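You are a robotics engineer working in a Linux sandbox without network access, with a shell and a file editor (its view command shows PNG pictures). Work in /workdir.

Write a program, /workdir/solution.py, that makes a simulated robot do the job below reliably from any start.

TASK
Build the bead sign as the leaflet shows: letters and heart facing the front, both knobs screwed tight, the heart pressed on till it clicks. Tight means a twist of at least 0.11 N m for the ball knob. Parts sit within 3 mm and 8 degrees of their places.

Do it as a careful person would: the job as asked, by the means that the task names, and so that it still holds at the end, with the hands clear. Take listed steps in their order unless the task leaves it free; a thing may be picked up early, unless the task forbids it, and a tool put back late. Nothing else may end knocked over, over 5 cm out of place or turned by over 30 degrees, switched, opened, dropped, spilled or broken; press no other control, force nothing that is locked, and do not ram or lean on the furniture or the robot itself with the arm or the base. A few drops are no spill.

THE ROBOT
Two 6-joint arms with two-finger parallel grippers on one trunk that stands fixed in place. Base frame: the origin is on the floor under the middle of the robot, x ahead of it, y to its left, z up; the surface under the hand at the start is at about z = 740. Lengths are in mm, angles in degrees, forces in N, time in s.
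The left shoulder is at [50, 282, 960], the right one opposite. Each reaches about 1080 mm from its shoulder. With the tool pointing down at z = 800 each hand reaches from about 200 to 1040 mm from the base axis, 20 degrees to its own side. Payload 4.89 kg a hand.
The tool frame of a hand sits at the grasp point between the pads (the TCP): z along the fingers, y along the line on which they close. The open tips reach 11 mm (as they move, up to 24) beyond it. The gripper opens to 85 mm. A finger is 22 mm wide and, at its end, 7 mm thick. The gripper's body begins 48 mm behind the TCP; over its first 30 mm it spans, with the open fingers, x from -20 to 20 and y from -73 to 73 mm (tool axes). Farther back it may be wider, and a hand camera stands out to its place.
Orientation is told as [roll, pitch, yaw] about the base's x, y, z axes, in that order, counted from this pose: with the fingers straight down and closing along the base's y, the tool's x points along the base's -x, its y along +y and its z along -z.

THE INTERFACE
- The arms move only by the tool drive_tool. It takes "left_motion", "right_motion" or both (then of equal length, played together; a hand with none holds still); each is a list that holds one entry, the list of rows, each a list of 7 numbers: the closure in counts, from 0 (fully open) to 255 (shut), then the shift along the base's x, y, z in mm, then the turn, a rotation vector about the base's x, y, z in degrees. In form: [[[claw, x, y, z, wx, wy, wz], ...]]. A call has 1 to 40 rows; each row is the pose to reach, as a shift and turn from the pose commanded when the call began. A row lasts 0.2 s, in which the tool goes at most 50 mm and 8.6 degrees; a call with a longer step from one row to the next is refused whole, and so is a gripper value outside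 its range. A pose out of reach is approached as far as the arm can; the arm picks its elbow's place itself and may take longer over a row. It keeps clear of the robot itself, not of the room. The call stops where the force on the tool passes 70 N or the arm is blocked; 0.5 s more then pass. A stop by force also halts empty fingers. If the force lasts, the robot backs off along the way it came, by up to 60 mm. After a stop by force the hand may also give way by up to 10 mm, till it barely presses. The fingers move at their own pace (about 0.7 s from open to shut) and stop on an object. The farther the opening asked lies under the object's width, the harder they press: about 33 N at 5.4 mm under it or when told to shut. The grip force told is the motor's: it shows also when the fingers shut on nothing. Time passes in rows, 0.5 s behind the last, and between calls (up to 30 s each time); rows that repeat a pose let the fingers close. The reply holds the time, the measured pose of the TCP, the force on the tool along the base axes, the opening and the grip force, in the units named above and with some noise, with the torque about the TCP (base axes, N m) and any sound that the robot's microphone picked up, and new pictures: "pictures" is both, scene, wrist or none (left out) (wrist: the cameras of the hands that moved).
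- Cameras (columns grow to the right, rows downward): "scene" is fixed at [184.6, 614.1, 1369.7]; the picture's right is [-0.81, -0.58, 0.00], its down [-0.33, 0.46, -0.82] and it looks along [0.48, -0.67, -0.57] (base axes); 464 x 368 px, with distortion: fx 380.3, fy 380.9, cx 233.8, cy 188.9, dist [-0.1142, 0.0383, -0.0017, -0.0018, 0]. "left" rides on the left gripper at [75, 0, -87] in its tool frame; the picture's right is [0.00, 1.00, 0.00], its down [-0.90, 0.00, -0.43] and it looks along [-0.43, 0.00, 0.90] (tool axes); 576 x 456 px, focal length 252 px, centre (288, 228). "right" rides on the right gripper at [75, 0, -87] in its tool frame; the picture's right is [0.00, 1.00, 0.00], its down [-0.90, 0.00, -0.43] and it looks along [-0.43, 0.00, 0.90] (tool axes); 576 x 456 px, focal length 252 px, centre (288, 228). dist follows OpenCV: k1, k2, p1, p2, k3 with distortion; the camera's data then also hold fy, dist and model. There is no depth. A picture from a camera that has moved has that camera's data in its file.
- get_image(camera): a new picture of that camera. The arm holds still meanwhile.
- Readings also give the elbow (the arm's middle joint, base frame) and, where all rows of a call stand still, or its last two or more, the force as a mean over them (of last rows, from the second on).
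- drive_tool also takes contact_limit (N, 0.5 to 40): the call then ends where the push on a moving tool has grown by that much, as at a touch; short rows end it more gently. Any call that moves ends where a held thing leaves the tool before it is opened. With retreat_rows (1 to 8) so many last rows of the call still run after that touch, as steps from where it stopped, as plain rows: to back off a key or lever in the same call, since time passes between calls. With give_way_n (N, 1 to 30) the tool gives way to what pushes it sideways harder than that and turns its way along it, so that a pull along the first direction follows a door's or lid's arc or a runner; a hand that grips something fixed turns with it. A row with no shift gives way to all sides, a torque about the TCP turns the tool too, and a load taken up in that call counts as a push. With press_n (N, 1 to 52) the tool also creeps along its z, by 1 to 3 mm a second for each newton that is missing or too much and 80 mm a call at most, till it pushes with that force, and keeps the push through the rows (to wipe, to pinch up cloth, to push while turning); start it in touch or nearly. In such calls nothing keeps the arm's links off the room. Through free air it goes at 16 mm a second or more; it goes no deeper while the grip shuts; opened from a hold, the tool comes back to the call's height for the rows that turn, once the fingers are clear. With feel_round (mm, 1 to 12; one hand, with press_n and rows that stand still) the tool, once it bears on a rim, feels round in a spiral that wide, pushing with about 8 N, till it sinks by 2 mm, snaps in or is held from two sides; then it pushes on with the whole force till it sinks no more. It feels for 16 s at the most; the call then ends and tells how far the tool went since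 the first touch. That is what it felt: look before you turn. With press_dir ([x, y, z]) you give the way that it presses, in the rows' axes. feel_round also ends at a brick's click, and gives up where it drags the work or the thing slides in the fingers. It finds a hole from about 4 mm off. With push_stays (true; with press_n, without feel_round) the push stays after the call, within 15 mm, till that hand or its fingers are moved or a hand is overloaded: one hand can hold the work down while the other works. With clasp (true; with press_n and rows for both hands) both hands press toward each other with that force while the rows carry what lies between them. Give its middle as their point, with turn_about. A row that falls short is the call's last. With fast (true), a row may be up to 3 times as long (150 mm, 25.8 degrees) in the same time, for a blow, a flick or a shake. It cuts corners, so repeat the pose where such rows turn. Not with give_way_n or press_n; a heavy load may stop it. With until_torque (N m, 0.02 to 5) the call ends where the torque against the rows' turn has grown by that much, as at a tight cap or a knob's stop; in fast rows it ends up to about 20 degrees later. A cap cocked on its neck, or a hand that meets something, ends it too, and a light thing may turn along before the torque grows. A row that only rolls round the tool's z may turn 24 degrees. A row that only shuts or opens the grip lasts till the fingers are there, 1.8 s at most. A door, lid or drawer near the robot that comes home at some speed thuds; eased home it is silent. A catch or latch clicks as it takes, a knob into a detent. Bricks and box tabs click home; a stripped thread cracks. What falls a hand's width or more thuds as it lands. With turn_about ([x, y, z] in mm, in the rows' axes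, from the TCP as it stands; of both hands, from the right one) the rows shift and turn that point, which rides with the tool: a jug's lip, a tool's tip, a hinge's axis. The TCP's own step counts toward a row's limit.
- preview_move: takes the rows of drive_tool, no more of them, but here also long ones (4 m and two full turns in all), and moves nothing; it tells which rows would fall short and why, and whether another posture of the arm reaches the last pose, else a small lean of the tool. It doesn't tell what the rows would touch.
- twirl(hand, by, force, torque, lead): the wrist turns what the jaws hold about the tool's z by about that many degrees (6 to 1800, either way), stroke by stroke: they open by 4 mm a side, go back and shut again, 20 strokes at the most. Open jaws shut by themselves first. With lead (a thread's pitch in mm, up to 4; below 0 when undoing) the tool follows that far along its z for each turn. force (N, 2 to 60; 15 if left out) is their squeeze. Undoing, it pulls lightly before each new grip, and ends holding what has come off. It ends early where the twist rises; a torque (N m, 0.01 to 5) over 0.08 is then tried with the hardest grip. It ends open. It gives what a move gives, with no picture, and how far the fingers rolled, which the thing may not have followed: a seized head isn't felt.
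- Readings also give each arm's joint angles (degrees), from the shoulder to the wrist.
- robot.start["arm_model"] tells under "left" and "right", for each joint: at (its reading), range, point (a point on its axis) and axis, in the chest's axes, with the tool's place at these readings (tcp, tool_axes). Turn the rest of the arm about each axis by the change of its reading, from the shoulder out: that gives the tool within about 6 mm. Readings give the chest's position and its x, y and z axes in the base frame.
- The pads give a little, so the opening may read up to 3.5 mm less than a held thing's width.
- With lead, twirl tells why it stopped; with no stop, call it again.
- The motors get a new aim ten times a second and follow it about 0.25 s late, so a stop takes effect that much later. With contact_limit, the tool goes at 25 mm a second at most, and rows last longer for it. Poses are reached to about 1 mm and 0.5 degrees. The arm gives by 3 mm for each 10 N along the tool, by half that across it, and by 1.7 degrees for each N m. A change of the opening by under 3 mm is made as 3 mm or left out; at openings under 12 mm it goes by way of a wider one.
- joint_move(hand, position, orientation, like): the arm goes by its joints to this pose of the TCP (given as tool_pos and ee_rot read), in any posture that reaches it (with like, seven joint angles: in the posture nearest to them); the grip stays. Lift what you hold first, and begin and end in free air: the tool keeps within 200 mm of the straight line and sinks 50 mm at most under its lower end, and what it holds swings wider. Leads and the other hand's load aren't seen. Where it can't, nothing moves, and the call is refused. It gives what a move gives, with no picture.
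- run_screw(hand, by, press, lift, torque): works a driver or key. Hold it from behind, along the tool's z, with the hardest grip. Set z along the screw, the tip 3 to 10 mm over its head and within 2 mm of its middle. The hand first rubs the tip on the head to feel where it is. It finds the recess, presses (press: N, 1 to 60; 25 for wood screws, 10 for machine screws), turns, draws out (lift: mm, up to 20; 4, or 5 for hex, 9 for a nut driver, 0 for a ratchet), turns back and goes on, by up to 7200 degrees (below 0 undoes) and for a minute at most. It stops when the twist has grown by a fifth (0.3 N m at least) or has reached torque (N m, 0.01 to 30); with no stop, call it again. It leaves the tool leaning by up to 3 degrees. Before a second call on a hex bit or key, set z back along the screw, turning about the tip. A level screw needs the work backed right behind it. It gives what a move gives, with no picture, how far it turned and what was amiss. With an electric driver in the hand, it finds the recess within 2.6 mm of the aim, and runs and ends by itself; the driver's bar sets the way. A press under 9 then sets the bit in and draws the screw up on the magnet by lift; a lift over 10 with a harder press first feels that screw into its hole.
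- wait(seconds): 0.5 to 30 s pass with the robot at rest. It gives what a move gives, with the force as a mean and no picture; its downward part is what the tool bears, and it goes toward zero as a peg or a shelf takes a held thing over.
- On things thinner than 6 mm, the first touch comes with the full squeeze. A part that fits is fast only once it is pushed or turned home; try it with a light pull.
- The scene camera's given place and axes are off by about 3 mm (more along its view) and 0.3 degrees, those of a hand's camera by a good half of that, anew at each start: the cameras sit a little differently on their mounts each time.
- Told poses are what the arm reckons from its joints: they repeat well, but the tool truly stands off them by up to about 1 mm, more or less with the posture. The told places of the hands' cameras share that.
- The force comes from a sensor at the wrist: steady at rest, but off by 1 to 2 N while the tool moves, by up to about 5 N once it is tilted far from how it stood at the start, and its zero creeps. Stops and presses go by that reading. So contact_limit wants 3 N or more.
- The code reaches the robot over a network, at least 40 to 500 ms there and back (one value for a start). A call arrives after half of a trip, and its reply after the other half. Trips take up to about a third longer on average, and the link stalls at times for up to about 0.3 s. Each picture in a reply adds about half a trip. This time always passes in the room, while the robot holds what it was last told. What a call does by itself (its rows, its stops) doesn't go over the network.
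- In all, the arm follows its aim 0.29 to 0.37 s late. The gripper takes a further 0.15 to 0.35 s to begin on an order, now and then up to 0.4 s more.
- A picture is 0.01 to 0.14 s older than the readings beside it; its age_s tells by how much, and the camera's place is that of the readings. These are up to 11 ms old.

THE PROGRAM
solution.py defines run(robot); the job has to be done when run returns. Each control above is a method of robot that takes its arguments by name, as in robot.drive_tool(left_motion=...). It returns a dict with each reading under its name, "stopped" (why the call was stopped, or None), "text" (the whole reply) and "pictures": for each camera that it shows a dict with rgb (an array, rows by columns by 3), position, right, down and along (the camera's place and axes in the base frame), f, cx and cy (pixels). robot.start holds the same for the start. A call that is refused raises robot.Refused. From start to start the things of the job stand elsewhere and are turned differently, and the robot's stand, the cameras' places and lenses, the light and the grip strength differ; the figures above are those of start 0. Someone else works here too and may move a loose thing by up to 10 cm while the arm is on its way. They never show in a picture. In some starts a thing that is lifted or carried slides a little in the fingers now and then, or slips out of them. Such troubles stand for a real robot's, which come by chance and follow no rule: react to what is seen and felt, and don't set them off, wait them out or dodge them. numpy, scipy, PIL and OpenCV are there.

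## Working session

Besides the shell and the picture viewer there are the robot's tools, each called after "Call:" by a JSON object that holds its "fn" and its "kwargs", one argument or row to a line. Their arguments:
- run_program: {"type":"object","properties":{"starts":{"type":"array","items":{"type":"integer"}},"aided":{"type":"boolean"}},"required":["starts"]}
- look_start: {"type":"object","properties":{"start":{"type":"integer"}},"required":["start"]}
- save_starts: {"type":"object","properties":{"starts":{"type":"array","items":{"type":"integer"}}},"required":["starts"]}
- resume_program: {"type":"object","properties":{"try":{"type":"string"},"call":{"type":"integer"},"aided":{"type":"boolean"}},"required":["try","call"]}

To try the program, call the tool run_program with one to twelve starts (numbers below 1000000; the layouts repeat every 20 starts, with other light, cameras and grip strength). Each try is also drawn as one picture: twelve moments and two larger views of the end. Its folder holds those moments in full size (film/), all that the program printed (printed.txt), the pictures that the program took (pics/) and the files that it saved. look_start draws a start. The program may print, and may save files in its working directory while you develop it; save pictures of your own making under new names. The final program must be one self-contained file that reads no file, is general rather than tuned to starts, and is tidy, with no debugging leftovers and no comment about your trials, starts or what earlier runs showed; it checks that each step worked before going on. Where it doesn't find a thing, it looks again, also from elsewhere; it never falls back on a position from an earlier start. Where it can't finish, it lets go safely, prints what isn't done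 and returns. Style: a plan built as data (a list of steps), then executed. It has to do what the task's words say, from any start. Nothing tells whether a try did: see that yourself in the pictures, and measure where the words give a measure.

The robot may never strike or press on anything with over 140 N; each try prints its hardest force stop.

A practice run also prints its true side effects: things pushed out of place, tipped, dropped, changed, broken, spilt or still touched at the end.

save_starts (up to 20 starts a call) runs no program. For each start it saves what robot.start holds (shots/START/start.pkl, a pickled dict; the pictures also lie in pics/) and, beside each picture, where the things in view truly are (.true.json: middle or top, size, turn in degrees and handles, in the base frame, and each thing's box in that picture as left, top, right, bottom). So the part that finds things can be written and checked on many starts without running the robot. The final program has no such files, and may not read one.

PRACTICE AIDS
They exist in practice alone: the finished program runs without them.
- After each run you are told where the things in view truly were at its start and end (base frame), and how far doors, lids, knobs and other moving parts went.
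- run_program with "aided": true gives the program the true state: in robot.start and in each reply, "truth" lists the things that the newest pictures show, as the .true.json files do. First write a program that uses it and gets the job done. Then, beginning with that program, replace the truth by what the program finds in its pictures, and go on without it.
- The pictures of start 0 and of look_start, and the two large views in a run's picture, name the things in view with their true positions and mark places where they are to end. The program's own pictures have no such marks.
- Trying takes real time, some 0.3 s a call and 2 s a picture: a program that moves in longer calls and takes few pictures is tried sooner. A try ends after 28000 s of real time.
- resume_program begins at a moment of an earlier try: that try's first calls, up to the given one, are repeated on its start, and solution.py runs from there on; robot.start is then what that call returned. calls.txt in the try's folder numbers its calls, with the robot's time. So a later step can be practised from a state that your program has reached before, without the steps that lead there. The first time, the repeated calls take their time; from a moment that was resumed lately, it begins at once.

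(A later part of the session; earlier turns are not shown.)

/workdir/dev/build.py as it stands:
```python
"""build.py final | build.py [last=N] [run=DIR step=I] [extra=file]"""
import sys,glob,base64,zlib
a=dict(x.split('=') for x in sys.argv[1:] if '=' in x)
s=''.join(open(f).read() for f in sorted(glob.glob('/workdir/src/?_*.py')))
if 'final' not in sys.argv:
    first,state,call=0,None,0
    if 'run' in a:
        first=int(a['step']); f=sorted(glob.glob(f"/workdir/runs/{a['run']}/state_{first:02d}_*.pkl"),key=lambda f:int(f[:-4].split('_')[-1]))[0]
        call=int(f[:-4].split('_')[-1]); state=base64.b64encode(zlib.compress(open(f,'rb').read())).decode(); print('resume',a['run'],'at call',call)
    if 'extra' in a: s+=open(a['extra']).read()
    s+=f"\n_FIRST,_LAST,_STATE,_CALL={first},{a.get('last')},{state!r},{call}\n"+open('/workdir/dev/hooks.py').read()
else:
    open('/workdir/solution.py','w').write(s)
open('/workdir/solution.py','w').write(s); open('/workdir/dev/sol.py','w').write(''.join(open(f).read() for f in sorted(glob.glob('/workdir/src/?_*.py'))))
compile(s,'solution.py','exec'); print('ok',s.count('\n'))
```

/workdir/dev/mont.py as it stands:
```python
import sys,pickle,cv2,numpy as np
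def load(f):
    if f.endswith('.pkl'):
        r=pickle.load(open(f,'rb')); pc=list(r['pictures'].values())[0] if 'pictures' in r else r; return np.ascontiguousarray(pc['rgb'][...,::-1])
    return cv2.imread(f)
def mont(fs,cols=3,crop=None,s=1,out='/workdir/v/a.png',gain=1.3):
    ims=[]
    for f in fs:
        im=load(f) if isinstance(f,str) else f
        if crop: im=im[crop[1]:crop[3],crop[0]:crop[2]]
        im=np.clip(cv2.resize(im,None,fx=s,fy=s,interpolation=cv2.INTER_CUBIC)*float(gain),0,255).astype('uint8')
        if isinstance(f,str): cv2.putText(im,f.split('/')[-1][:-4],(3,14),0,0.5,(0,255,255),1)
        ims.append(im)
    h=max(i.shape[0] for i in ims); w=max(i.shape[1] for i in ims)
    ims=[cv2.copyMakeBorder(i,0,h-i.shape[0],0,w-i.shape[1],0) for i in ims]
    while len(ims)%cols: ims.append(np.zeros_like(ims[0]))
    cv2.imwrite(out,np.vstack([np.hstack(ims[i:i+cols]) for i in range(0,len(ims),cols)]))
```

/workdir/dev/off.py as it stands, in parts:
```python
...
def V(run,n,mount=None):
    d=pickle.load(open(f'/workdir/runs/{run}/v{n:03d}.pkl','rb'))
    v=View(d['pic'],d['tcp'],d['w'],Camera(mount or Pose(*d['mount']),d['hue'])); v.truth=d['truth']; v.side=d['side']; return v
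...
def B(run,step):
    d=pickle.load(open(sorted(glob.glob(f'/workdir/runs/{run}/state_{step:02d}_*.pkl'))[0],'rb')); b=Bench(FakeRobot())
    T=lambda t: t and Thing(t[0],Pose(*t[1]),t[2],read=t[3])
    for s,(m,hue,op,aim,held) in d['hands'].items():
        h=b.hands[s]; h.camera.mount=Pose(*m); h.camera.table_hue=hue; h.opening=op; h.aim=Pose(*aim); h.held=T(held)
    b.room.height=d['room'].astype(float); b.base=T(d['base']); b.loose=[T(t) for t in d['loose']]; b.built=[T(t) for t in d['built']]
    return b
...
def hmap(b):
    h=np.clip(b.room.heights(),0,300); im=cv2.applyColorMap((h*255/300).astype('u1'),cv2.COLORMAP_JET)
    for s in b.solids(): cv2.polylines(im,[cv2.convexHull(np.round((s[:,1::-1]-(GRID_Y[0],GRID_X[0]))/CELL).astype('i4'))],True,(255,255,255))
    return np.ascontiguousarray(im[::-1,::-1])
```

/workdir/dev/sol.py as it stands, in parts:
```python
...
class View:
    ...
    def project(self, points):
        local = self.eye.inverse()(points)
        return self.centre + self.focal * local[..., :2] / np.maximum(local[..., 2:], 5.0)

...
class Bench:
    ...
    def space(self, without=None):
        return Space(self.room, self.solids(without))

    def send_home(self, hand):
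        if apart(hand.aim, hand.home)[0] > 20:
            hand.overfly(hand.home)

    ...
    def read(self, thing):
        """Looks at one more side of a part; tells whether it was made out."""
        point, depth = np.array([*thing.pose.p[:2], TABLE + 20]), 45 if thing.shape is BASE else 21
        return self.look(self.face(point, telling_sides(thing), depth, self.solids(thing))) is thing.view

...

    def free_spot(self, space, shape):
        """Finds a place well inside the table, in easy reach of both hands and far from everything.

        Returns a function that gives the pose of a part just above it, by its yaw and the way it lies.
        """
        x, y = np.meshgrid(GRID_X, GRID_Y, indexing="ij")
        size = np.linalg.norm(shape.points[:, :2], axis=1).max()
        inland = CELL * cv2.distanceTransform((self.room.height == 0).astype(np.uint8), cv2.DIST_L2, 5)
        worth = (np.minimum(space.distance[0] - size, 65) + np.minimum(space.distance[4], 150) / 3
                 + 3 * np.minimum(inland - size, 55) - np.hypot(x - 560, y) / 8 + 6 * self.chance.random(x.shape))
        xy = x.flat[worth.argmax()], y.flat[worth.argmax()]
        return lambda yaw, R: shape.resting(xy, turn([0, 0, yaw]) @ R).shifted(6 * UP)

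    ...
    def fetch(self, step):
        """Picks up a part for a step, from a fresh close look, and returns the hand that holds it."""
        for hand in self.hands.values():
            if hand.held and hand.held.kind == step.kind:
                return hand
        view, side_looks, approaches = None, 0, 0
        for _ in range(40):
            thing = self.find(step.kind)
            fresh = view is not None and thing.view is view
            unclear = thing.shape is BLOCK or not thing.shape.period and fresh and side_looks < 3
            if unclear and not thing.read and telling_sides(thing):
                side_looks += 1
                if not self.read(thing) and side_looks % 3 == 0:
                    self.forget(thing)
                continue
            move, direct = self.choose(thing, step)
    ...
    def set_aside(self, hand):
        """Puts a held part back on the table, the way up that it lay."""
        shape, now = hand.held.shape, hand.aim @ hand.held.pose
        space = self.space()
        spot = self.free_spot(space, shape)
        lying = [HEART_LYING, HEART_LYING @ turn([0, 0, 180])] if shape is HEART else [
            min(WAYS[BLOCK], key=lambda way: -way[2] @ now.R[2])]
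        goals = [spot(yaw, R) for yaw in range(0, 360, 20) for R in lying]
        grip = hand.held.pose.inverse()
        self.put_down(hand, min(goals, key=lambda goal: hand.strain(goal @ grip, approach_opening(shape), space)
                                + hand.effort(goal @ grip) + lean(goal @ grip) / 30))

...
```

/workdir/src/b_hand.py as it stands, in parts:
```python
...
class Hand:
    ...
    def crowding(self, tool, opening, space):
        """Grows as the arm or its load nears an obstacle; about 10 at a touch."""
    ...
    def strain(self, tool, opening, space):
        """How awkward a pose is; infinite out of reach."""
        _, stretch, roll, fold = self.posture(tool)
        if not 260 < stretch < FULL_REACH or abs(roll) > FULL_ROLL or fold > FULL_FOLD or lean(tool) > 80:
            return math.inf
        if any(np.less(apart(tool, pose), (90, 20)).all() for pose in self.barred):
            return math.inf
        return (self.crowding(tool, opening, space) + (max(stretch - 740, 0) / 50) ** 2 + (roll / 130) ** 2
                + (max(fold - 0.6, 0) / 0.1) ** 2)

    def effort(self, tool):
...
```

View /workdir/v/a.png

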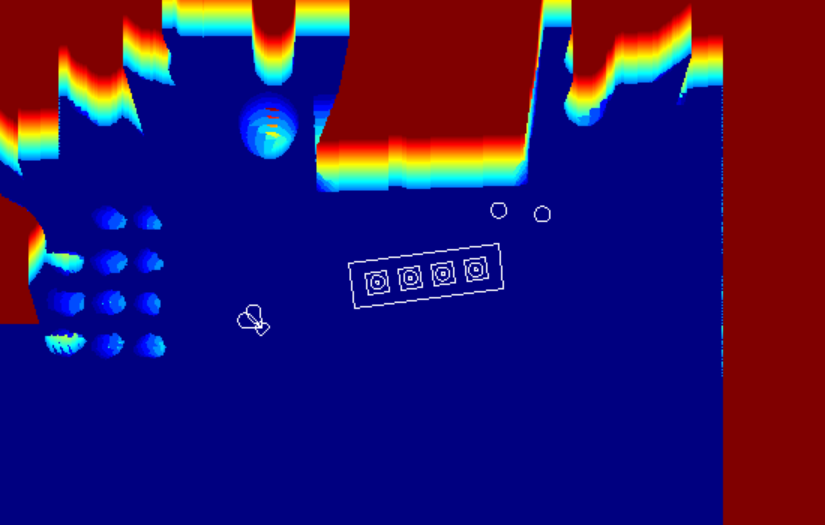

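```bash
cd /workdir; python3 - <<'E'
import re
def sub(f,a,b):
    s=open(f).read(); assert s.count(a)==1,(a,s.count(a)); open(f,'w').write(s.replace(a,b))
c='src/c_job.py'; h='src/b_hand.py'
sub(c,'''    def free_spot(self, space, shape):
        """Finds a place well inside the table, in easy reach of both hands and far from everything.
''','''    def free_spot(self, space, shape, aside=0):
        """Finds a place well inside the table, in easy reach and far from everything.
''')
sub(c,'''        worth = (np.minimum(space.distance[0] - size, 65) + np.minimum(space.distance[4], 150) / 3
                 + 3 * np.minimum(inland - size, 55) - np.hypot(x - 560, y) / 8 + 6 * self.chance.random(x.shape))
''','''        room = np.minimum(space.distance[0] - size, 65) + np.minimum(space.distance[4], 150) / 3
        away = np.hypot(x - 560, y - aside)
        worth = (room + 3 * np.minimum(inland - size, 55) - away / 8 - np.maximum(away - 270, 0)
                 + 6 * self.chance.random(x.shape))
''')
sub(c,'''        spot = self.free_spot(space, shape)
        lying =''','''        spot = self.free_spot(space, shape, 180 * hand.outward)
        lying =''')
sub(c,'''        for hand in self.hands.values():
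            for action in (self.set_aside, self.send_home):
                if hand.held or action == self.send_home:
                    with contextlib.suppress(Setback, self.robot.Refused):
                        action(hand)
''','''        """Puts down what is held and takes the hands away, as far as that can be done."""
        for hand in self.hands.values():
            for _ in range(3):
                with contextlib.suppress(Setback, self.robot.Refused):
                    if hand.held:
                        self.set_aside(hand)
                    self.send_home(hand)
''')
sub(h,'''        """How awkward a pose is; infinite out of reach."""''','''        """How awkward a pose is; infinite out of reach or where something is in the way."""''')
sub(h,'''        return (self.crowding(tool, opening, space) + (max(stretch - 740, 0) / 50) ** 2 + (roll / 130) ** 2
                + (max(fold - 0.6, 0) / 0.1) ** 2)
''','''        crowding = self.crowding(tool, opening, space)
        if crowding > 20:
            return math.inf
        return crowding + (max(stretch - 740, 0) / 50) ** 2 + (roll / 130) ** 2 + (max(fold - 0.6, 0) / 0.1) ** 2
''')
E
python3 dev/build.py; timeout 500 python3 dev/tchoose.py 1 | tail -20
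```

```text
ok 1782
1 knob [840. 236.] t55: l30/19 l1/0
2 knob [867.  69.] t119: l12/0 l15/0 r12/0 r1/0
3 knob [418. 349.] t119: l11/0 r14/0 r12/0 r1/0
6 knob [703. 336.] t168: l19/0 r14/0 r12/0 r1/0
{('bead', 1): 19, ('bead', 2): 15, ('block', 0): 3, ('block', 1): 8, ('block', 2): 1, ('knob', 1): 4, ('knob', 2): 3, ('knob', 3): 3} 211.6033434867859
```

Call:
{"fn": "run_program", "kwargs": {
  "starts": [21,22,29,28,31,33,37,39],
  "aided": false
}}

```text
start 21: the program ran to its end; ended at 1271 s after 509 calls; force stops 0; side effects: none; picture: runs/025_start21/film.png
truly, at the start (base frame, mm): sign base middle [688.0, -84.0, 814.0], turned -73.0 degrees; red sign bead middle [565.0, -290.0, 751.0], turned -96.0 degrees; beige sign bead middle [686.0, -415.0, 751.0], turned 43.0 degrees; beige sign bead middle [708.0, -306.0, 751.0], turned -86.0 degrees; red sign bead middle [635.0, -401.0, 751.0], turned -72.0 degrees; pink sign bead middle [505.0, -331.0, 751.0], turned -100.0 degrees; white sign bead middle [618.0, -320.0, 751.0], turned -127.0 degrees; white sign bead middle [753.0, -379.0, 751.0], turned -69.0 degrees; pink sign bead middle [557.0, -360.0, 751.0], turned -94.0 degrees; red letter block middle [708.0, 124.0, 761.0], turned -168.0 degrees; white letter block middle [506.0, 103.0, 761.0], turned 66.0 degrees; pink letter block middle [530.0, 294.0, 761.0], turned -175.0 degrees; grey letter block middle [620.0, 177.0, 761.0], turned 172.0 degrees; top rail middle [522.0, -128.0, 754.0], turned 70.0 degrees; ball knob middle [787.0, -281.0, 754.0], turned -79.0 degrees; ball knob middle [850.0, -359.0, 754.0], turned -113.0 degrees
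truly, at the end (base frame, mm): sign base middle [687.0, -84.0, 814.0], turned -73.0 degrees; red sign bead middle [658.0, 10.0, 789.0], turned 0.0 degrees; red sign bead middle [716.0, -179.0, 789.0], turned -91.0 degrees; pink sign bead middle [716.0, -179.0, 854.0], turned -112.0 degrees; pink sign bead middle [658.0, 10.0, 854.0], turned 29.0 degrees; red letter block middle [659.0, 10.0, 821.0], turned -73.0 degrees; white letter block middle [678.0, -52.0, 821.0], turned -73.0 degrees; pink letter block middle [697.0, -115.0, 821.0], turned -73.0 degrees; grey letter block middle [717.0, -178.0, 821.0], turned -73.0 degrees; top rail middle [688.0, -84.0, 879.0], turned 107.0 degrees; ball knob middle [658.0, 11.0, 893.0], turned 8.0 degrees; ball knob middle [716.0, -178.0, 893.0], turned -178.0 degrees; heart topper middle [688.0, -84.0, 907.0], turned 106.0 degrees; pink silk rose middle [591.0, 485.0, 760.0], turned -27.0 degrees; cream silk rose middle [591.0, 565.0, 760.0], turned -90.0 degrees
Setback: the fingers missed the beige bead
slid beige bead [ 1.  10.5]
slid beige bead [2.2 8. ]
Setback: the O block slipped out of the fingers
Setback: the right arm fell short
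The sign is built.
calls 509 clock 1270.5 cpu 60 taps 35

start 22: the program ran to its end; ended at 1538 s after 563 calls; force stops 0; side effects: none; picture: runs/025_start22/film.png
truly, at the start (base frame, mm): sign base middle [717.0, -55.0, 814.0], turned 117.0 degrees; red sign bead middle [479.0, -114.0, 751.0], turned -109.0 degrees; beige sign bead middle [638.0, -427.0, 751.0], turned -90.0 degrees; beige sign bead middle [709.0, -257.0, 751.0], turned -97.0 degrees; red sign bead middle [657.0, -288.0, 751.0], turned -56.0 degrees; pink sign bead middle [484.0, -266.0, 751.0], turned -90.0 degrees; white sign bead middle [572.0, -184.0, 751.0], turned -114.0 degrees; white sign bead middle [660.0, -342.0, 751.0], turned -101.0 degrees; pink sign bead middle [521.0, -193.0, 751.0], turned -114.0 degrees; red letter block middle [759.0, 364.0, 761.0], turned -156.0 degrees; white letter block middle [618.0, 347.0, 761.0], turned 50.0 degrees; pink letter block middle [565.0, 207.0, 761.0], turned -110.0 degrees; grey letter block middle [630.0, 272.0, 761.0], turned 89.0 degrees; top rail middle [559.0, -7.0, 754.0], turned -93.0 degrees; ball knob middle [847.0, -246.0, 754.0], turned -75.0 degrees; ball knob middle [762.0, -328.0, 754.0], turned 126.0 degrees
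truly, at the end (base frame, mm): sign base middle [717.0, -54.0, 814.0], turned 117.0 degrees; red sign bead middle [671.0, 35.0, 789.0], turned -176.0 degrees; beige sign bead middle [703.0, -24.0, 789.0], turned -95.0 degrees; pink sign bead middle [672.0, 34.0, 854.0], turned -96.0 degrees; red letter block middle [763.0, -141.0, 821.0], turned 118.0 degrees; white letter block middle [732.0, -83.0, 821.0], turned 118.0 degrees; pink letter block middle [702.0, -24.0, 821.0], turned 117.0 degrees; grey letter block middle [672.0, 34.0, 821.0], turned 118.0 degrees; top rail middle [717.0, -53.0, 879.0], turned 117.0 degrees; ball knob middle [763.0, -142.0, 893.0], turned -157.0 degrees; ball knob middle [672.0, 34.0, 893.0], turned 61.0 degrees; heart topper middle [717.0, -53.0, 907.0], turned 119.0 degrees
slid beige bead [3.5 0.6]
slid pink bead [3.  1.4]
The sign is built.
calls 563 clock 1537.9 cpu 51 taps 60

start 29: the program ran to its end; ended at 1394 s after 463 calls; force stops 0; side effects: none; picture: runs/025_start29/film.png
truly, at the start (base frame, mm): sign base middle [584.0, -22.0, 814.0], turned -86.0 degrees; red sign bead middle [381.0, -138.0, 751.0], turned -79.0 degrees; beige sign bead middle [583.0, -400.0, 751.0], turned -91.0 degrees; beige sign bead middle [737.0, -122.0, 751.0], turned -104.0 degrees; red sign bead middle [528.0, -318.0, 751.0], turned -118.0 degrees; pink sign bead middle [491.0, -414.0, 751.0], turned 11.0 degrees; white sign bead middle [555.0, -224.0, 751.0], turned -26.0 degrees; white sign bead middle [653.0, -313.0, 751.0], turned -10.0 degrees; pink sign bead middle [435.0, -334.0, 751.0], turned -124.0 degrees; red letter block middle [484.0, 242.0, 761.0], turned 159.0 degrees; white letter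 block middle [705.0, 69.0, 761.0], turned -172.0 degrees; pink letter block middle [411.0, 370.0, 761.0], turned 144.0 degrees; grey letter block middle [681.0, -6.0, 761.0], turned 16.0 degrees; top rail middle [463.0, -85.0, 754.0], turned 94.0 degrees; ball knob middle [749.0, -250.0, 754.0], turned -64.0 degrees; ball knob middle [702.0, -358.0, 754.0], turned -79.0 degrees
truly, at the end (base frame, mm): sign base middle [584.0, -23.0, 814.0], turned -86.0 degrees; red sign bead middle [578.0, 75.0, 789.0], turned 1.0 degrees; beige sign bead middle [586.0, -56.0, 789.0], turned 11.0 degrees; beige sign bead middle [582.0, 10.0, 789.0], turned -85.0 degrees; pink sign bead middle [590.0, -122.0, 854.0], turned 120.0 degrees; white sign bead middle [582.0, 10.0, 853.0], turned 8.0 degrees; white sign bead middle [586.0, -56.0, 853.0], turned 83.0 degrees; pink sign bead middle [578.0, 76.0, 854.0], turned -30.0 degrees; red letter block middle [577.0, 75.0, 821.0], turned -86.0 degrees; white letter block middle [581.0, 10.0, 821.0], turned -86.0 degrees; pink letter block middle [586.0, -56.0, 821.0], turned -86.0 degrees; grey letter block middle [590.0, -122.0, 821.0], turned -86.0 degrees; top rail middle [584.0, -23.0, 879.0], turned 94.0 degrees; ball knob middle [577.0, 76.0, 893.0], turned 159.0 degrees; ball knob middle [590.0, -122.0, 893.0], turned -37.0 degrees; heart topper middle [584.0, -23.0, 907.0], turned 93.0 degrees
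The sign is built.
calls 463 clock 1393.6 cpu 43 taps 34

start 28: the program ran to its end; ended at 6146 s after 2498 calls; force stops 0; side effects: none; picture: runs/025_start28/film.png
truly, at the start (base frame, mm): sign base middle [779.0, -13.0, 814.0], turned 90.0 degrees; red sign bead middle [621.0, -285.0, 751.0], turned -73.0 degrees; beige sign bead middle [579.0, -384.0, 751.0], turned -6.0 degrees; beige sign bead middle [775.0, -280.0, 751.0], turned 50.0 degrees; red sign bead middle [691.0, -377.0, 751.0], turned -70.0 degrees; pink sign bead middle [687.0, -439.0, 751.0], turned -87.0 degrees; white sign bead middle [592.0, -212.0, 751.0], turned -91.0 degrees; white sign bead middle [719.0, -293.0, 751.0], turned -99.0 degrees; pink sign bead middle [632.0, -357.0, 751.0], turned 130.0 degrees; red letter block middle [583.0, -149.0, 761.0], turned -55.0 degrees; white letter block middle [539.0, 139.0, 761.0], turned -83.0 degrees; pink letter block middle [648.0, 239.0, 761.0], turned -134.0 degrees; grey letter block middle [547.0, 227.0, 761.0], turned -145.0 degrees; top rail middle [653.0, 32.0, 754.0], turned -114.0 degrees; ball knob middle [839.0, -245.0, 754.0], turned -94.0 degrees; ball knob middle [804.0, -420.0, 754.0], turned -107.0 degrees
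truly, at the end (base frame, mm): sign base middle [779.0, -13.0, 814.0], turned 90.0 degrees; red sign bead middle [779.0, -113.0, 789.0], turned 0.0 degrees; pink sign bead middle [779.0, 85.0, 854.0], turned 18.0 degrees; white sign bead middle [779.0, 19.0, 853.0], turned -10.0 degrees; pink sign bead middle [779.0, -113.0, 854.0], turned -140.0 degrees; red letter block middle [779.0, -112.0, 821.0], turned 90.0 degrees; white letter block middle [779.0, -46.0, 821.0], turned 90.0 degrees; pink letter block middle [779.0, 20.0, 821.0], turned 90.0 degrees; grey letter block middle [779.0, 86.0, 821.0], turned 90.0 degrees; top rail middle [779.0, -13.0, 879.0], turned -90.0 degrees; ball knob middle [779.0, -112.0, 893.0], turned 4.0 degrees; ball knob middle [779.0, 86.0, 893.0], turned -41.0 degrees; heart topper middle [589.0, 300.0, 761.0], turned -166.0 degrees; red silk rose middle [561.0, 485.0, 760.0], turned 145.0 degrees; pink silk rose middle [641.0, 485.0, 760.0], turned -27.0 degrees
slid red bead [1.4 9.8]
slid red bead [1.2 8.6]
Setback: the O block slipped out of the fingers
Setback: the V block slipped out of the fingers
slid E block [4.8 1. ]
Setback: the heart slipped out of the fingers
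Setback: the heart could not be picked up
Setback: the heart could not be picked up
Setback: the heart could not be picked up
Setback: the heart could not be picked up
Not done: set on heart; press home heart; clear hands
calls 2498 clock 6145.7 cpu 437 taps 22

start 31: the program ran to its end; ended at 1275 s after 460 calls; force stops 0; side effects: none; picture: runs/025_start31/film.png
truly, at the start (base frame, mm): sign base middle [688.0, 15.0, 814.0], turned -113.0 degrees; red sign bead middle [568.0, -183.0, 751.0], turned 175.0 degrees; beige sign bead middle [705.0, -408.0, 751.0], turned -54.0 degrees; beige sign bead middle [700.0, -183.0, 751.0], turned 24.0 degrees; red sign bead middle [751.0, -240.0, 751.0], turned -95.0 degrees; pink sign bead middle [618.0, -247.0, 751.0], turned -123.0 degrees; white sign bead middle [698.0, -288.0, 751.0], turned -107.0 degrees; white sign bead middle [765.0, -289.0, 751.0], turned -99.0 degrees; pink sign bead middle [661.0, -336.0, 751.0], turned -94.0 degrees; red letter block middle [859.0, 254.0, 761.0], turned -165.0 degrees; white letter block middle [774.0, 304.0, 761.0], turned 20.0 degrees; pink letter block middle [648.0, 338.0, 761.0], turned -110.0 degrees; grey letter block middle [533.0, 153.0, 761.0], turned -170.0 degrees; top rail middle [841.0, 9.0, 754.0], turned 80.0 degrees; ball knob middle [840.0, -238.0, 754.0], turned -109.0 degrees; ball knob middle [848.0, -322.0, 754.0], turned -104.0 degrees
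truly, at the end (base frame, mm): sign base middle [688.0, 15.0, 814.0], turned -113.0 degrees; red sign bead middle [726.0, 107.0, 789.0], turned -126.0 degrees; beige sign bead middle [675.0, -16.0, 789.0], turned -10.0 degrees; beige sign bead middle [700.0, 46.0, 789.0], turned 101.0 degrees; red sign bead middle [649.0, -77.0, 789.0], turned -66.0 degrees; pink sign bead middle [725.0, 106.0, 854.0], turned -117.0 degrees; white sign bead middle [700.0, 45.0, 853.0], turned -100.0 degrees; white sign bead middle [675.0, -16.0, 853.0], turned -92.0 degrees; pink sign bead middle [649.0, -77.0, 854.0], turned -72.0 degrees; red letter block middle [726.0, 107.0, 821.0], turned -113.0 degrees; white letter block middle [701.0, 46.0, 821.0], turned -113.0 degrees; pink letter block middle [675.0, -15.0, 821.0], turned -113.0 degrees; grey letter block middle [650.0, -76.0, 821.0], turned -112.0 degrees; top rail middle [687.0, 15.0, 879.0], turned 67.0 degrees; ball knob middle [726.0, 107.0, 893.0], turned -33.0 degrees; ball knob middle [649.0, -76.0, 893.0], turned -58.0 degrees
Setback: the base is not where it was
Setback: the knob slipped out of the fingers
Setback: the heart is out of reach
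Setback: the heart is out of reach
Setback: the heart is out of reach
Setback: the heart is out of reach
Setback: the heart is out of reach
Not done: set on heart; press home heart; clear hands
calls 460 clock 1274.8 cpu 54 taps 30

start 33: the program ran to its end; ended at 1247 s after 469 calls; force stops 0; side effects: none; picture: runs/025_start33/film.png
truly, at the start (base frame, mm): sign base middle [635.0, -116.0, 814.0], turned -63.0 degrees; red sign bead middle [515.0, -302.0, 751.0], turned -90.0 degrees; beige sign bead middle [653.0, -464.0, 751.0], turned -117.0 degrees; beige sign bead middle [689.0, -349.0, 751.0], turned -124.0 degrees; red sign bead middle [601.0, -383.0, 751.0], turned -93.0 degrees; pink sign bead middle [589.0, -503.0, 751.0], turned -178.0 degrees; white sign bead middle [624.0, -310.0, 751.0], turned -97.0 degrees; white sign bead middle [572.0, -452.0, 751.0], turned -94.0 degrees; pink sign bead middle [567.0, -336.0, 751.0], turned -75.0 degrees; red letter block middle [459.0, 157.0, 761.0], turned -127.0 degrees; white letter block middle [644.0, 135.0, 761.0], turned 107.0 degrees; pink letter block middle [764.0, 256.0, 761.0], turned -174.0 degrees; grey letter block middle [554.0, 274.0, 761.0], turned -135.0 degrees; top rail middle [452.0, -192.0, 754.0], turned -83.0 degrees; ball knob middle [799.0, -365.0, 754.0], turned 179.0 degrees; ball knob middle [855.0, -362.0, 754.0], turned -107.0 degrees
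truly, at the end (base frame, mm): sign base middle [634.0, -116.0, 814.0], turned -63.0 degrees; red sign bead middle [589.0, -28.0, 789.0], turned -159.0 degrees; beige sign bead middle [619.0, -86.0, 789.0], turned -119.0 degrees; white sign bead middle [619.0, -86.0, 853.0], turned -115.0 degrees; pink sign bead middle [590.0, -28.0, 854.0], turned -138.0 degrees; red letter block middle [589.0, -27.0, 821.0], turned -63.0 degrees; white letter block middle [619.0, -87.0, 821.0], turned -63.0 degrees; top rail middle [634.0, -116.0, 879.0], turned -63.0 degrees; ball knob middle [589.0, -28.0, 893.0], turned 66.0 degrees; heart topper middle [634.0, -116.0, 907.0], turned 117.0 degrees; red silk rose middle [461.0, 435.0, 760.0], turned 145.0 degrees; pink silk rose middle [541.0, 435.0, 760.0], turned -27.0 degrees; cream silk rose middle [541.0, 515.0, 760.0], turned -90.0 degrees; pink silk rose middle [621.0, 435.0, 760.0], turned 20.0 degrees; red silk rose middle [621.0, 515.0, 760.0], turned -168.0 degrees
Setback: the O block slipped out of the fingers
slid O block [4.2 0.5]
slid pink bead [1.7 7.3]
slid pink bead [0.8 9.4]
The sign is built.
calls 469 clock 1247.1 cpu 52 taps 28

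start 37: the program ran to its end; ended at 1212 s after 419 calls; force stops 0; side effects: none; picture: runs/025_start37/film.png
truly, at the start (base frame, mm): sign base middle [590.0, -54.0, 814.0], turned -127.0 degrees; red sign bead middle [466.0, -240.0, 751.0], turned -90.0 degrees; beige sign bead middle [525.0, -427.0, 751.0], turned -83.0 degrees; beige sign bead middle [574.0, -262.0, 751.0], turned -81.0 degrees; red sign bead middle [543.0, -320.0, 751.0], turned 3.0 degrees; pink sign bead middle [601.0, -443.0, 751.0], turned -99.0 degrees; white sign bead middle [512.0, -256.0, 751.0], turned -88.0 degrees; white sign bead middle [624.0, -346.0, 751.0], turned -98.0 degrees; pink sign bead middle [470.0, -321.0, 751.0], turned -73.0 degrees; red letter block middle [708.0, 296.0, 761.0], turned 127.0 degrees; white letter block middle [389.0, 66.0, 761.0], turned -168.0 degrees; pink letter block middle [565.0, 317.0, 761.0], turned 70.0 degrees; grey letter block middle [469.0, 175.0, 761.0], turned 47.0 degrees; top rail middle [389.0, -150.0, 754.0], turned -105.0 degrees; ball knob middle [709.0, -237.0, 754.0], turned -72.0 degrees; ball knob middle [806.0, -296.0, 754.0], turned -108.0 degrees
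truly, at the end (base frame, mm): sign base middle [590.0, -54.0, 814.0], turned -127.0 degrees; red sign bead middle [649.0, 24.0, 789.0], turned -37.0 degrees; beige sign bead middle [570.0, -81.0, 789.0], turned -61.0 degrees; beige sign bead middle [610.0, -28.0, 789.0], turned -72.0 degrees; red sign bead middle [530.0, -134.0, 789.0], turned 2.0 degrees; pink sign bead middle [530.0, -134.0, 854.0], turned -91.0 degrees; white sign bead middle [609.0, -28.0, 854.0], turned -65.0 degrees; white sign bead middle [570.0, -81.0, 854.0], turned -90.0 degrees; pink sign bead middle [650.0, 25.0, 854.0], turned -20.0 degrees; red letter block middle [649.0, 25.0, 821.0], turned -127.0 degrees; white letter block middle [610.0, -28.0, 821.0], turned -127.0 degrees; pink letter block middle [570.0, -81.0, 821.0], turned -127.0 degrees; grey letter block middle [531.0, -134.0, 821.0], turned -127.0 degrees; top rail middle [590.0, -54.0, 879.0], turned -127.0 degrees; ball knob middle [649.0, 25.0, 893.0], turned -1.0 degrees; ball knob middle [530.0, -133.0, 893.0], turned -60.0 degrees
Setback: the E block sits askew in the fingers
The sign is built.
calls 419 clock 1211.9 cpu 51 taps 19

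start 39: the program ran to its end; ended at 1207 s after 441 calls; force stops 0; side effects: none; picture: runs/025_start39/film.png
truly, at the start (base frame, mm): sign base middle [766.0, -42.0, 814.0], turned -90.0 degrees; red sign bead middle [639.0, -152.0, 751.0], turned -127.0 degrees; beige sign bead middle [547.0, -263.0, 751.0], turned -82.0 degrees; beige sign bead middle [859.0, -140.0, 751.0], turned -65.0 degrees; red sign bead middle [754.0, -256.0, 751.0], turned -71.0 degrees; pink sign bead middle [589.0, -421.0, 751.0], turned -126.0 degrees; white sign bead middle [610.0, -228.0, 751.0], turned 148.0 degrees; white sign bead middle [811.0, -314.0, 751.0], turned -60.0 degrees; pink sign bead middle [686.0, -307.0, 751.0], turned -48.0 degrees; red letter block middle [773.0, 345.0, 761.0], turned 158.0 degrees; white letter block middle [765.0, 197.0, 761.0], turned -138.0 degrees; pink letter block middle [595.0, 116.0, 761.0], turned 98.0 degrees; grey letter block middle [631.0, 270.0, 761.0], turned -101.0 degrees; top rail middle [566.0, -68.0, 754.0], turned 80.0 degrees; ball knob middle [852.0, -250.0, 754.0], turned -84.0 degrees; ball knob middle [942.0, -262.0, 754.0], turned -87.0 degrees
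truly, at the end (base frame, mm): sign base middle [765.0, -42.0, 814.0], turned -90.0 degrees; red sign bead middle [766.0, 57.0, 789.0], turned 150.0 degrees; beige sign bead middle [766.0, -75.0, 789.0], turned -59.0 degrees; beige sign bead middle [766.0, -10.0, 789.0], turned -16.0 degrees; red sign bead middle [765.0, -142.0, 789.0], turned -26.0 degrees; pink sign bead middle [765.0, -142.0, 854.0], turned -22.0 degrees; white sign bead middle [766.0, -10.0, 853.0], turned 178.0 degrees; white sign bead middle [765.0, -75.0, 853.0], turned 119.0 degrees; pink sign bead middle [766.0, 56.0, 854.0], turned 42.0 degrees; red letter block middle [766.0, 56.0, 821.0], turned -91.0 degrees; white letter block middle [766.0, -9.0, 821.0], turned -90.0 degrees; pink letter block middle [765.0, -75.0, 821.0], turned -91.0 degrees; grey letter block middle [765.0, -142.0, 821.0], turned -90.0 degrees; top rail middle [765.0, -42.0, 879.0], turned 90.0 degrees; ball knob middle [766.0, 57.0, 893.0], turned -59.0 degrees; ball knob middle [765.0, -141.0, 893.0], turned -15.0 degrees
The sign is built.
calls 441 clock 1207.1 cpu 55 taps 22
```

```bash
cd /workdir; awk '/== step 19/{f=1} f' runs/025_start28/log.txt | grep -v "fit\[ident" | cut -c1-200 | head -50; echo; awk '/== step 19/{f=1} f' runs/025_start31/log.txt | grep -E "look|choose|!!|heart" | cut -c1-200 | head -12
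```

```text
== step 19 set_on (Seat(kind='heart', x=0, z=139.0, tip=153.0, yaw=90),) call 458 t1310
  choose heart [599.6 324.3 748. ] r[180.   81.5   2.9] cost 9.8 left pick [599.6 324.3 763.2] r[0.  0.  2.9] direct False
   #459 t1313 drive l n3  p[ 340.   338.9 1059.3] r[-0.1  0.3  0.2] F[ 0.3  0.4 -0.4] Tz0.010 w67.6 
   #460 t1318 drive r n21  p[ 364.1 -316.3 1059.9] r[-0.2  0.  -3.1] F[ 1.4  1.1 -0.4] Tz-0.010 w47.3 
   #461 t1319 drive r n2  p[ 340.1 -339.8 1059.6] r[-0.1 -0.1  0. ] F[ 1.3  1.1 -0.5] Tz-0.010 w47.3 
   #463 t1324 drive l n17  p[599.1 324.  822.3] r[0.  0.4 2.9] F[0.3 0.6 0.1] Tz0.010 w67.6 
   #464 t1325 drive l n2 {'pictures': 'wrist'} p[599.1 324.  822.4] r[0.  0.4 2.9] F[0.5 0.7 0.1] Tz0.010 w67.6 
   view 83
  look heart /1
  choose heart [599.3 323.5 748.2] r[-180.    81.5    3. ] cost 9.7 left pick [599.3 323.5 763.2] r[0. 0. 3.] direct False
   #465 t1327 drive l n2  p[599.7 322.9 822.4] r[0.  0.4 2.9] F[-0.1  0.7  0.2] Tz0.010 w67.6 
   #466 t1331 drive l n15 {'contact_limit': 7} p[599.3 322.7 763.1] r[0.  0.3 2.9] F[ 0.5  1.1 -0.1] Tz0.000 w67.6 
   #467 t1333 drive l n3  p[599.6 322.9 763.1] r[0.1 0.1 2.9] F[0.7 0.5 0.3] Tz0.010 w51.5 
   #468 t1334 drive l n3  p[599.6 322.8 817.8] r[0.1 0.1 2.9] F[ 0.3  0.4 -0.3] Tz-0.010 w40.3 stopped in row 3 (left hand): the held thing left the tool; the commanded pose is now the measured one
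!! SETBACK the heart slipped out of the fingers
   #469 t1336 drive l n6  p[599.3 322.8 980.2] r[0.1 0.1 2.9] F[ 1.1  0.4 -0.8] Tz-0.030 w0.0 
   #470 t1339 drive l n3  p[599.2 322.8 980. ] r[0.1 0.1 2.9] F[ 1.2  0.7 -0.5] Tz-0.020 w85.3 
   #471 t1340 drive l n2 {'pictures': 'wrist'} p[599.2 322.8 980. ] r[0.1 0.1 2.9] F[ 1.2  0.8 -0.9] Tz-0.020 w85.3 
   view 84
  look  /0
   #473 t1345 drive l n15  p[ 741.8    9.2 1060.1] r[ 0.2 10.1 -0.2] F[-0.4  1.3  0.8] Tz0.030 w85.3 
   #474 t1346 drive l n2 {'pictures': 'wrist'} p[ 741.8    9.5 1060.1] r[ 0.2 10.1 -0.2] F[-0.6  1.1  0.5] Tz0.030 w85.3 
   view 85
  look heart /1
   fit[agreement] base v85 ag 1.00 d[0.23, 0.28, -0.18] w[0.0, -0.0, 0.01] -> [779.5 -12.5 739.8] r[-0.  -0.  90.1]
   fit[agreement] base v85 ag 1.00 d[0.26, 0.3, -0.2] w[0.0, -0.0, 0.01] -> [779.5 -12.5 739.8] r[-0.  -0.  90.1]
== step 19 set_on (Seat(kind='heart', x=0, z=139.0, tip=153.0, yaw=90),) call 474 t1346
  choose heart [571.8 312.9 748. ] r[180.   81.5 -10. ] cost 10.2 left pick [571.8 312.9 763.2] r[  0.   0. -10.] direct False
   #475 t1349 drive l n3  p[ 741.8    9.5 1060.1] r[ 0.2 10.1 -0.2] F[-0.3  1.3  0.9] Tz0.030 w68.4 
   #477 t1354 drive l n19  p[571.9 312.8 822.9] r[-0.1 -0.1 -9.6] F[0.3 1.1 0.1] Tz0.020 w68.4 
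   #478 t1355 drive l n2 {'pictures': 'wrist'} p[572.  312.8 823. ] r[-0.1 -0.1 -9.6] F[ 0.5  0.7 -0.1] Tz0.030 w68.4 
   view 86
  look  /0
   #479 t1359 drive l n15  p[ 340.1  339.9 1059.7] r[-0.2 -0.1 -0.1] F[ 0.9  1.1 -0.5] Tz0.010 w68.4 
   #480 t1361 drive r n3  p[ 340.1 -339.4 1059.8] r[-0.1 -0.1  0. ] F[ 1.   1.3 -0.7] Tz-0.010 w85.3 
   #481 t1364 drive r n9  p[ 540.1 -259.4 1059.6] r[-0.1 10.   0. ] F[ 1.4  1.  -0.2] Tz0.020 w85.3 
   #482 t1365 drive r n2 {'pictures': 'wrist'} p[ 539.8 -259.5 1059.9] r[-0.1 10.   0. ] F[ 1.4  0.8 -0.2] Tz0.010 w85.3 
   view 87
  look  /0
   #483 t1368 drive r n9  p[ 759.7 -259.8 1059.8] r[-0.1 10.1  0. ] F[ 1.3  1.  -0.2] Tz0.010 w85.3 
   #484 t1370 drive r n2 {'pictures': 'wrist'} p[ 759.6 -259.9 1059.8] r[-0.1 10.   0. ] F[ 1.2  1.2 -0.1] Tz0.020 w85.3 
   view 88
  look  /0
   #485 t1373 drive r n8  p[ 759.8  -59.1 1060.4] r[-0.2 10.   0. ] F[ 1.4  0.2 -0.5] Tz0.000 w85.3 
   #486 t1374 drive r n2 {'pictures': 'wrist'} p[ 759.9  -59.4 1060.6] r[-0.1 10.   0. ] F[ 1.7  0.2 -0.8] Tz0.000 w85.3 
   view 89
  look  /0
   #487 t1377 drive r n7  p[ 580.   -40.4 1060. ] r[-0.1 10.   0. ] F[ 1.9  0.8 -0.7] Tz0.010 w85.3 
   #488 t1378 drive r n2 {'pictures': 'wrist'} p[ 580.1  -40.4 1059.9] r[-0.1 10.   0. ] F[ 1.7  0.9 -0.6] Tz0.000 w85.3 
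   view 90

== step 19 set_on (Seat(kind='heart', x=0, z=139.0, tip=153.0, yaw=90),) call 441 t1240
!! SETBACK the heart is out of reach
  look  /1
   fit[identify] heart v80 ag 0.83 d[-0.44, -0.75, -0.03] w[-0.0, -0.0, 5.32] -> [868.1 411.9 748. ] r[180.   81.5  -6.7]
  look heart /1
== step 19 set_on (Seat(kind='heart', x=0, z=139.0, tip=153.0, yaw=90),) call 447 t1251
!! SETBACK the heart is out of reach
   fit[identify] heart v81 ag 0.81 d[-0.54, -0.6, -0.02] w[-0.0, -0.0, 5.25] -> [868.1 412.  748. ] r[180.   81.5  -6.8]
  look heart /1
   fit[identify] heart v82 ag 0.87 d[-0.44, -0.67, -0.03] w[-0.0, -0.0, 5.82] -> [868.1 411.9 748. ] r[180.   81.5  -6.2]
  look heart /1
== step 19 set_on (Seat(kind='heart', x=0, z=139.0, tip=153.0, yaw=90),) call 451 t1257
```

```bash
cd /workdir; cat > /tmp/t.py <<'E'
import sys; sys.path.insert(0,'/workdir/dev')
from off import *
b=B('025_start31',19); print([(t.kind,t.pose.p,t.pose.R[:,2]) for t in b.loose])
cv2.imwrite('/workdir/v/a.png',cv2.resize(hmap(b),None,fx=1.5,fy=1.5))
E
python3 /tmp/t.py
```

```text
[('heart', array([867.87, 408.96, 747.93]), array([-0.98,  0.16, -0.15]))]
```

View /workdir/v/a.png

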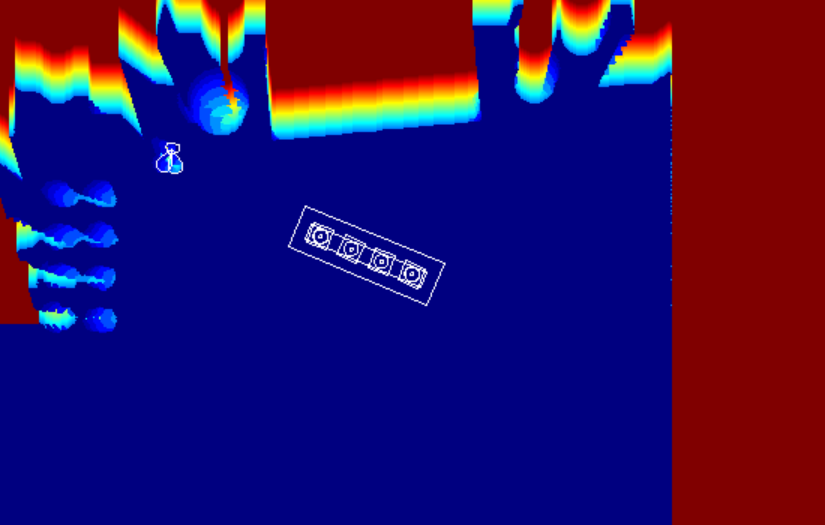

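```bash
cd /workdir; cat > /tmp/t.py <<'E'
import sys; sys.path.insert(0,'/workdir/dev')
from off import *
ims=[]
for n in (83,84,85,86):
    v=V('025_start28',n); u=v.project(np.array([[589,305,755.]]))[0].astype(int); r=70 if n!=85 else 35
    im=np.pad(v.rgb[...,::-1].astype('u1'),((100,100),(100,100),(0,0)))[u[1]+100-r:u[1]+100+r,u[0]+100-r:u[0]+100+r]
    ims.append(cv2.resize(im,(320,320),interpolation=cv2.INTER_CUBIC))
mont(ims,4,gain=1.2)
E
python3 /tmp/t.py; ls runs/025_start28 | grep -v "^v[0-9]\|^state" ; grep -h "left the tool" -B3 runs/025_*/log.txt runs/019_*/log.txt runs/020_*/log.txt | grep -E "left the" | cut -c1-130
```

```text
calls.txt
film
film.png
fits.pkl
log.txt
pics
printed.txt
solution.py
   #207 t393 drive r n21  p[514.5  94.7 958.9] r[-0.1  0.1 59. ] F[-0.1 -0.1 -0.1] Tz0.000 w15.0 heard: thud | stopped in row 6 (r
   #174 t390 drive r n3  p[538.4 140.  841.7] r[ 0.4 -0.2 97.6] F[ 0.6  0.4 -0.3] Tz-0.010 w30.7 stopped in row 3 (right hand): th
   #219 t503 drive l n3  p[648.3 239.5 841.9] r[ 0.   0.1 46.7] F[ 0.6 -0.3  0.1] Tz0.000 w30.7 stopped in row 3 (left hand): the 
   #468 t1334 drive l n3  p[599.6 322.8 817.8] r[0.1 0.1 2.9] F[ 0.3  0.4 -0.3] Tz-0.010 w40.3 stopped in row 3 (left hand): the h
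   #398 t1000 drive r n15  p[ 824.8 -291.1  940.1] r[ 0.1  0.  47.6] F[0.4 1.4 0. ] Tz0.040 w0.0 heard: thud | stopped in row 6 (r
   #178 t367 drive l n21  p[641.6 106.6 958.5] r[ 0.  -0.1 86.2] F[0.7 0.6 0.2] Tz0.000 w11.6 heard: thud | stopped in row 8 (left
   #167 t420 drive l n3  p[717.3   9.7 841. ] r[   0.    -0.1 -171.4] F[ 0.3 -0.4 -0.2] Tz0.000 w30.8 stopped in row 3 (left hand)
!! SETBACK the left arm was stopped: stopped in row 3 (left hand): the held thing left the tool; the commanded pose is now the mea
   #318 t906 drive r n14  p[ 780.  -263.6  940.4] r[  0.2   0.  -52.3] F[ 0.  -0.5 -0.1] Tz0.040 w0.0 heard: thud | stopped in row
```

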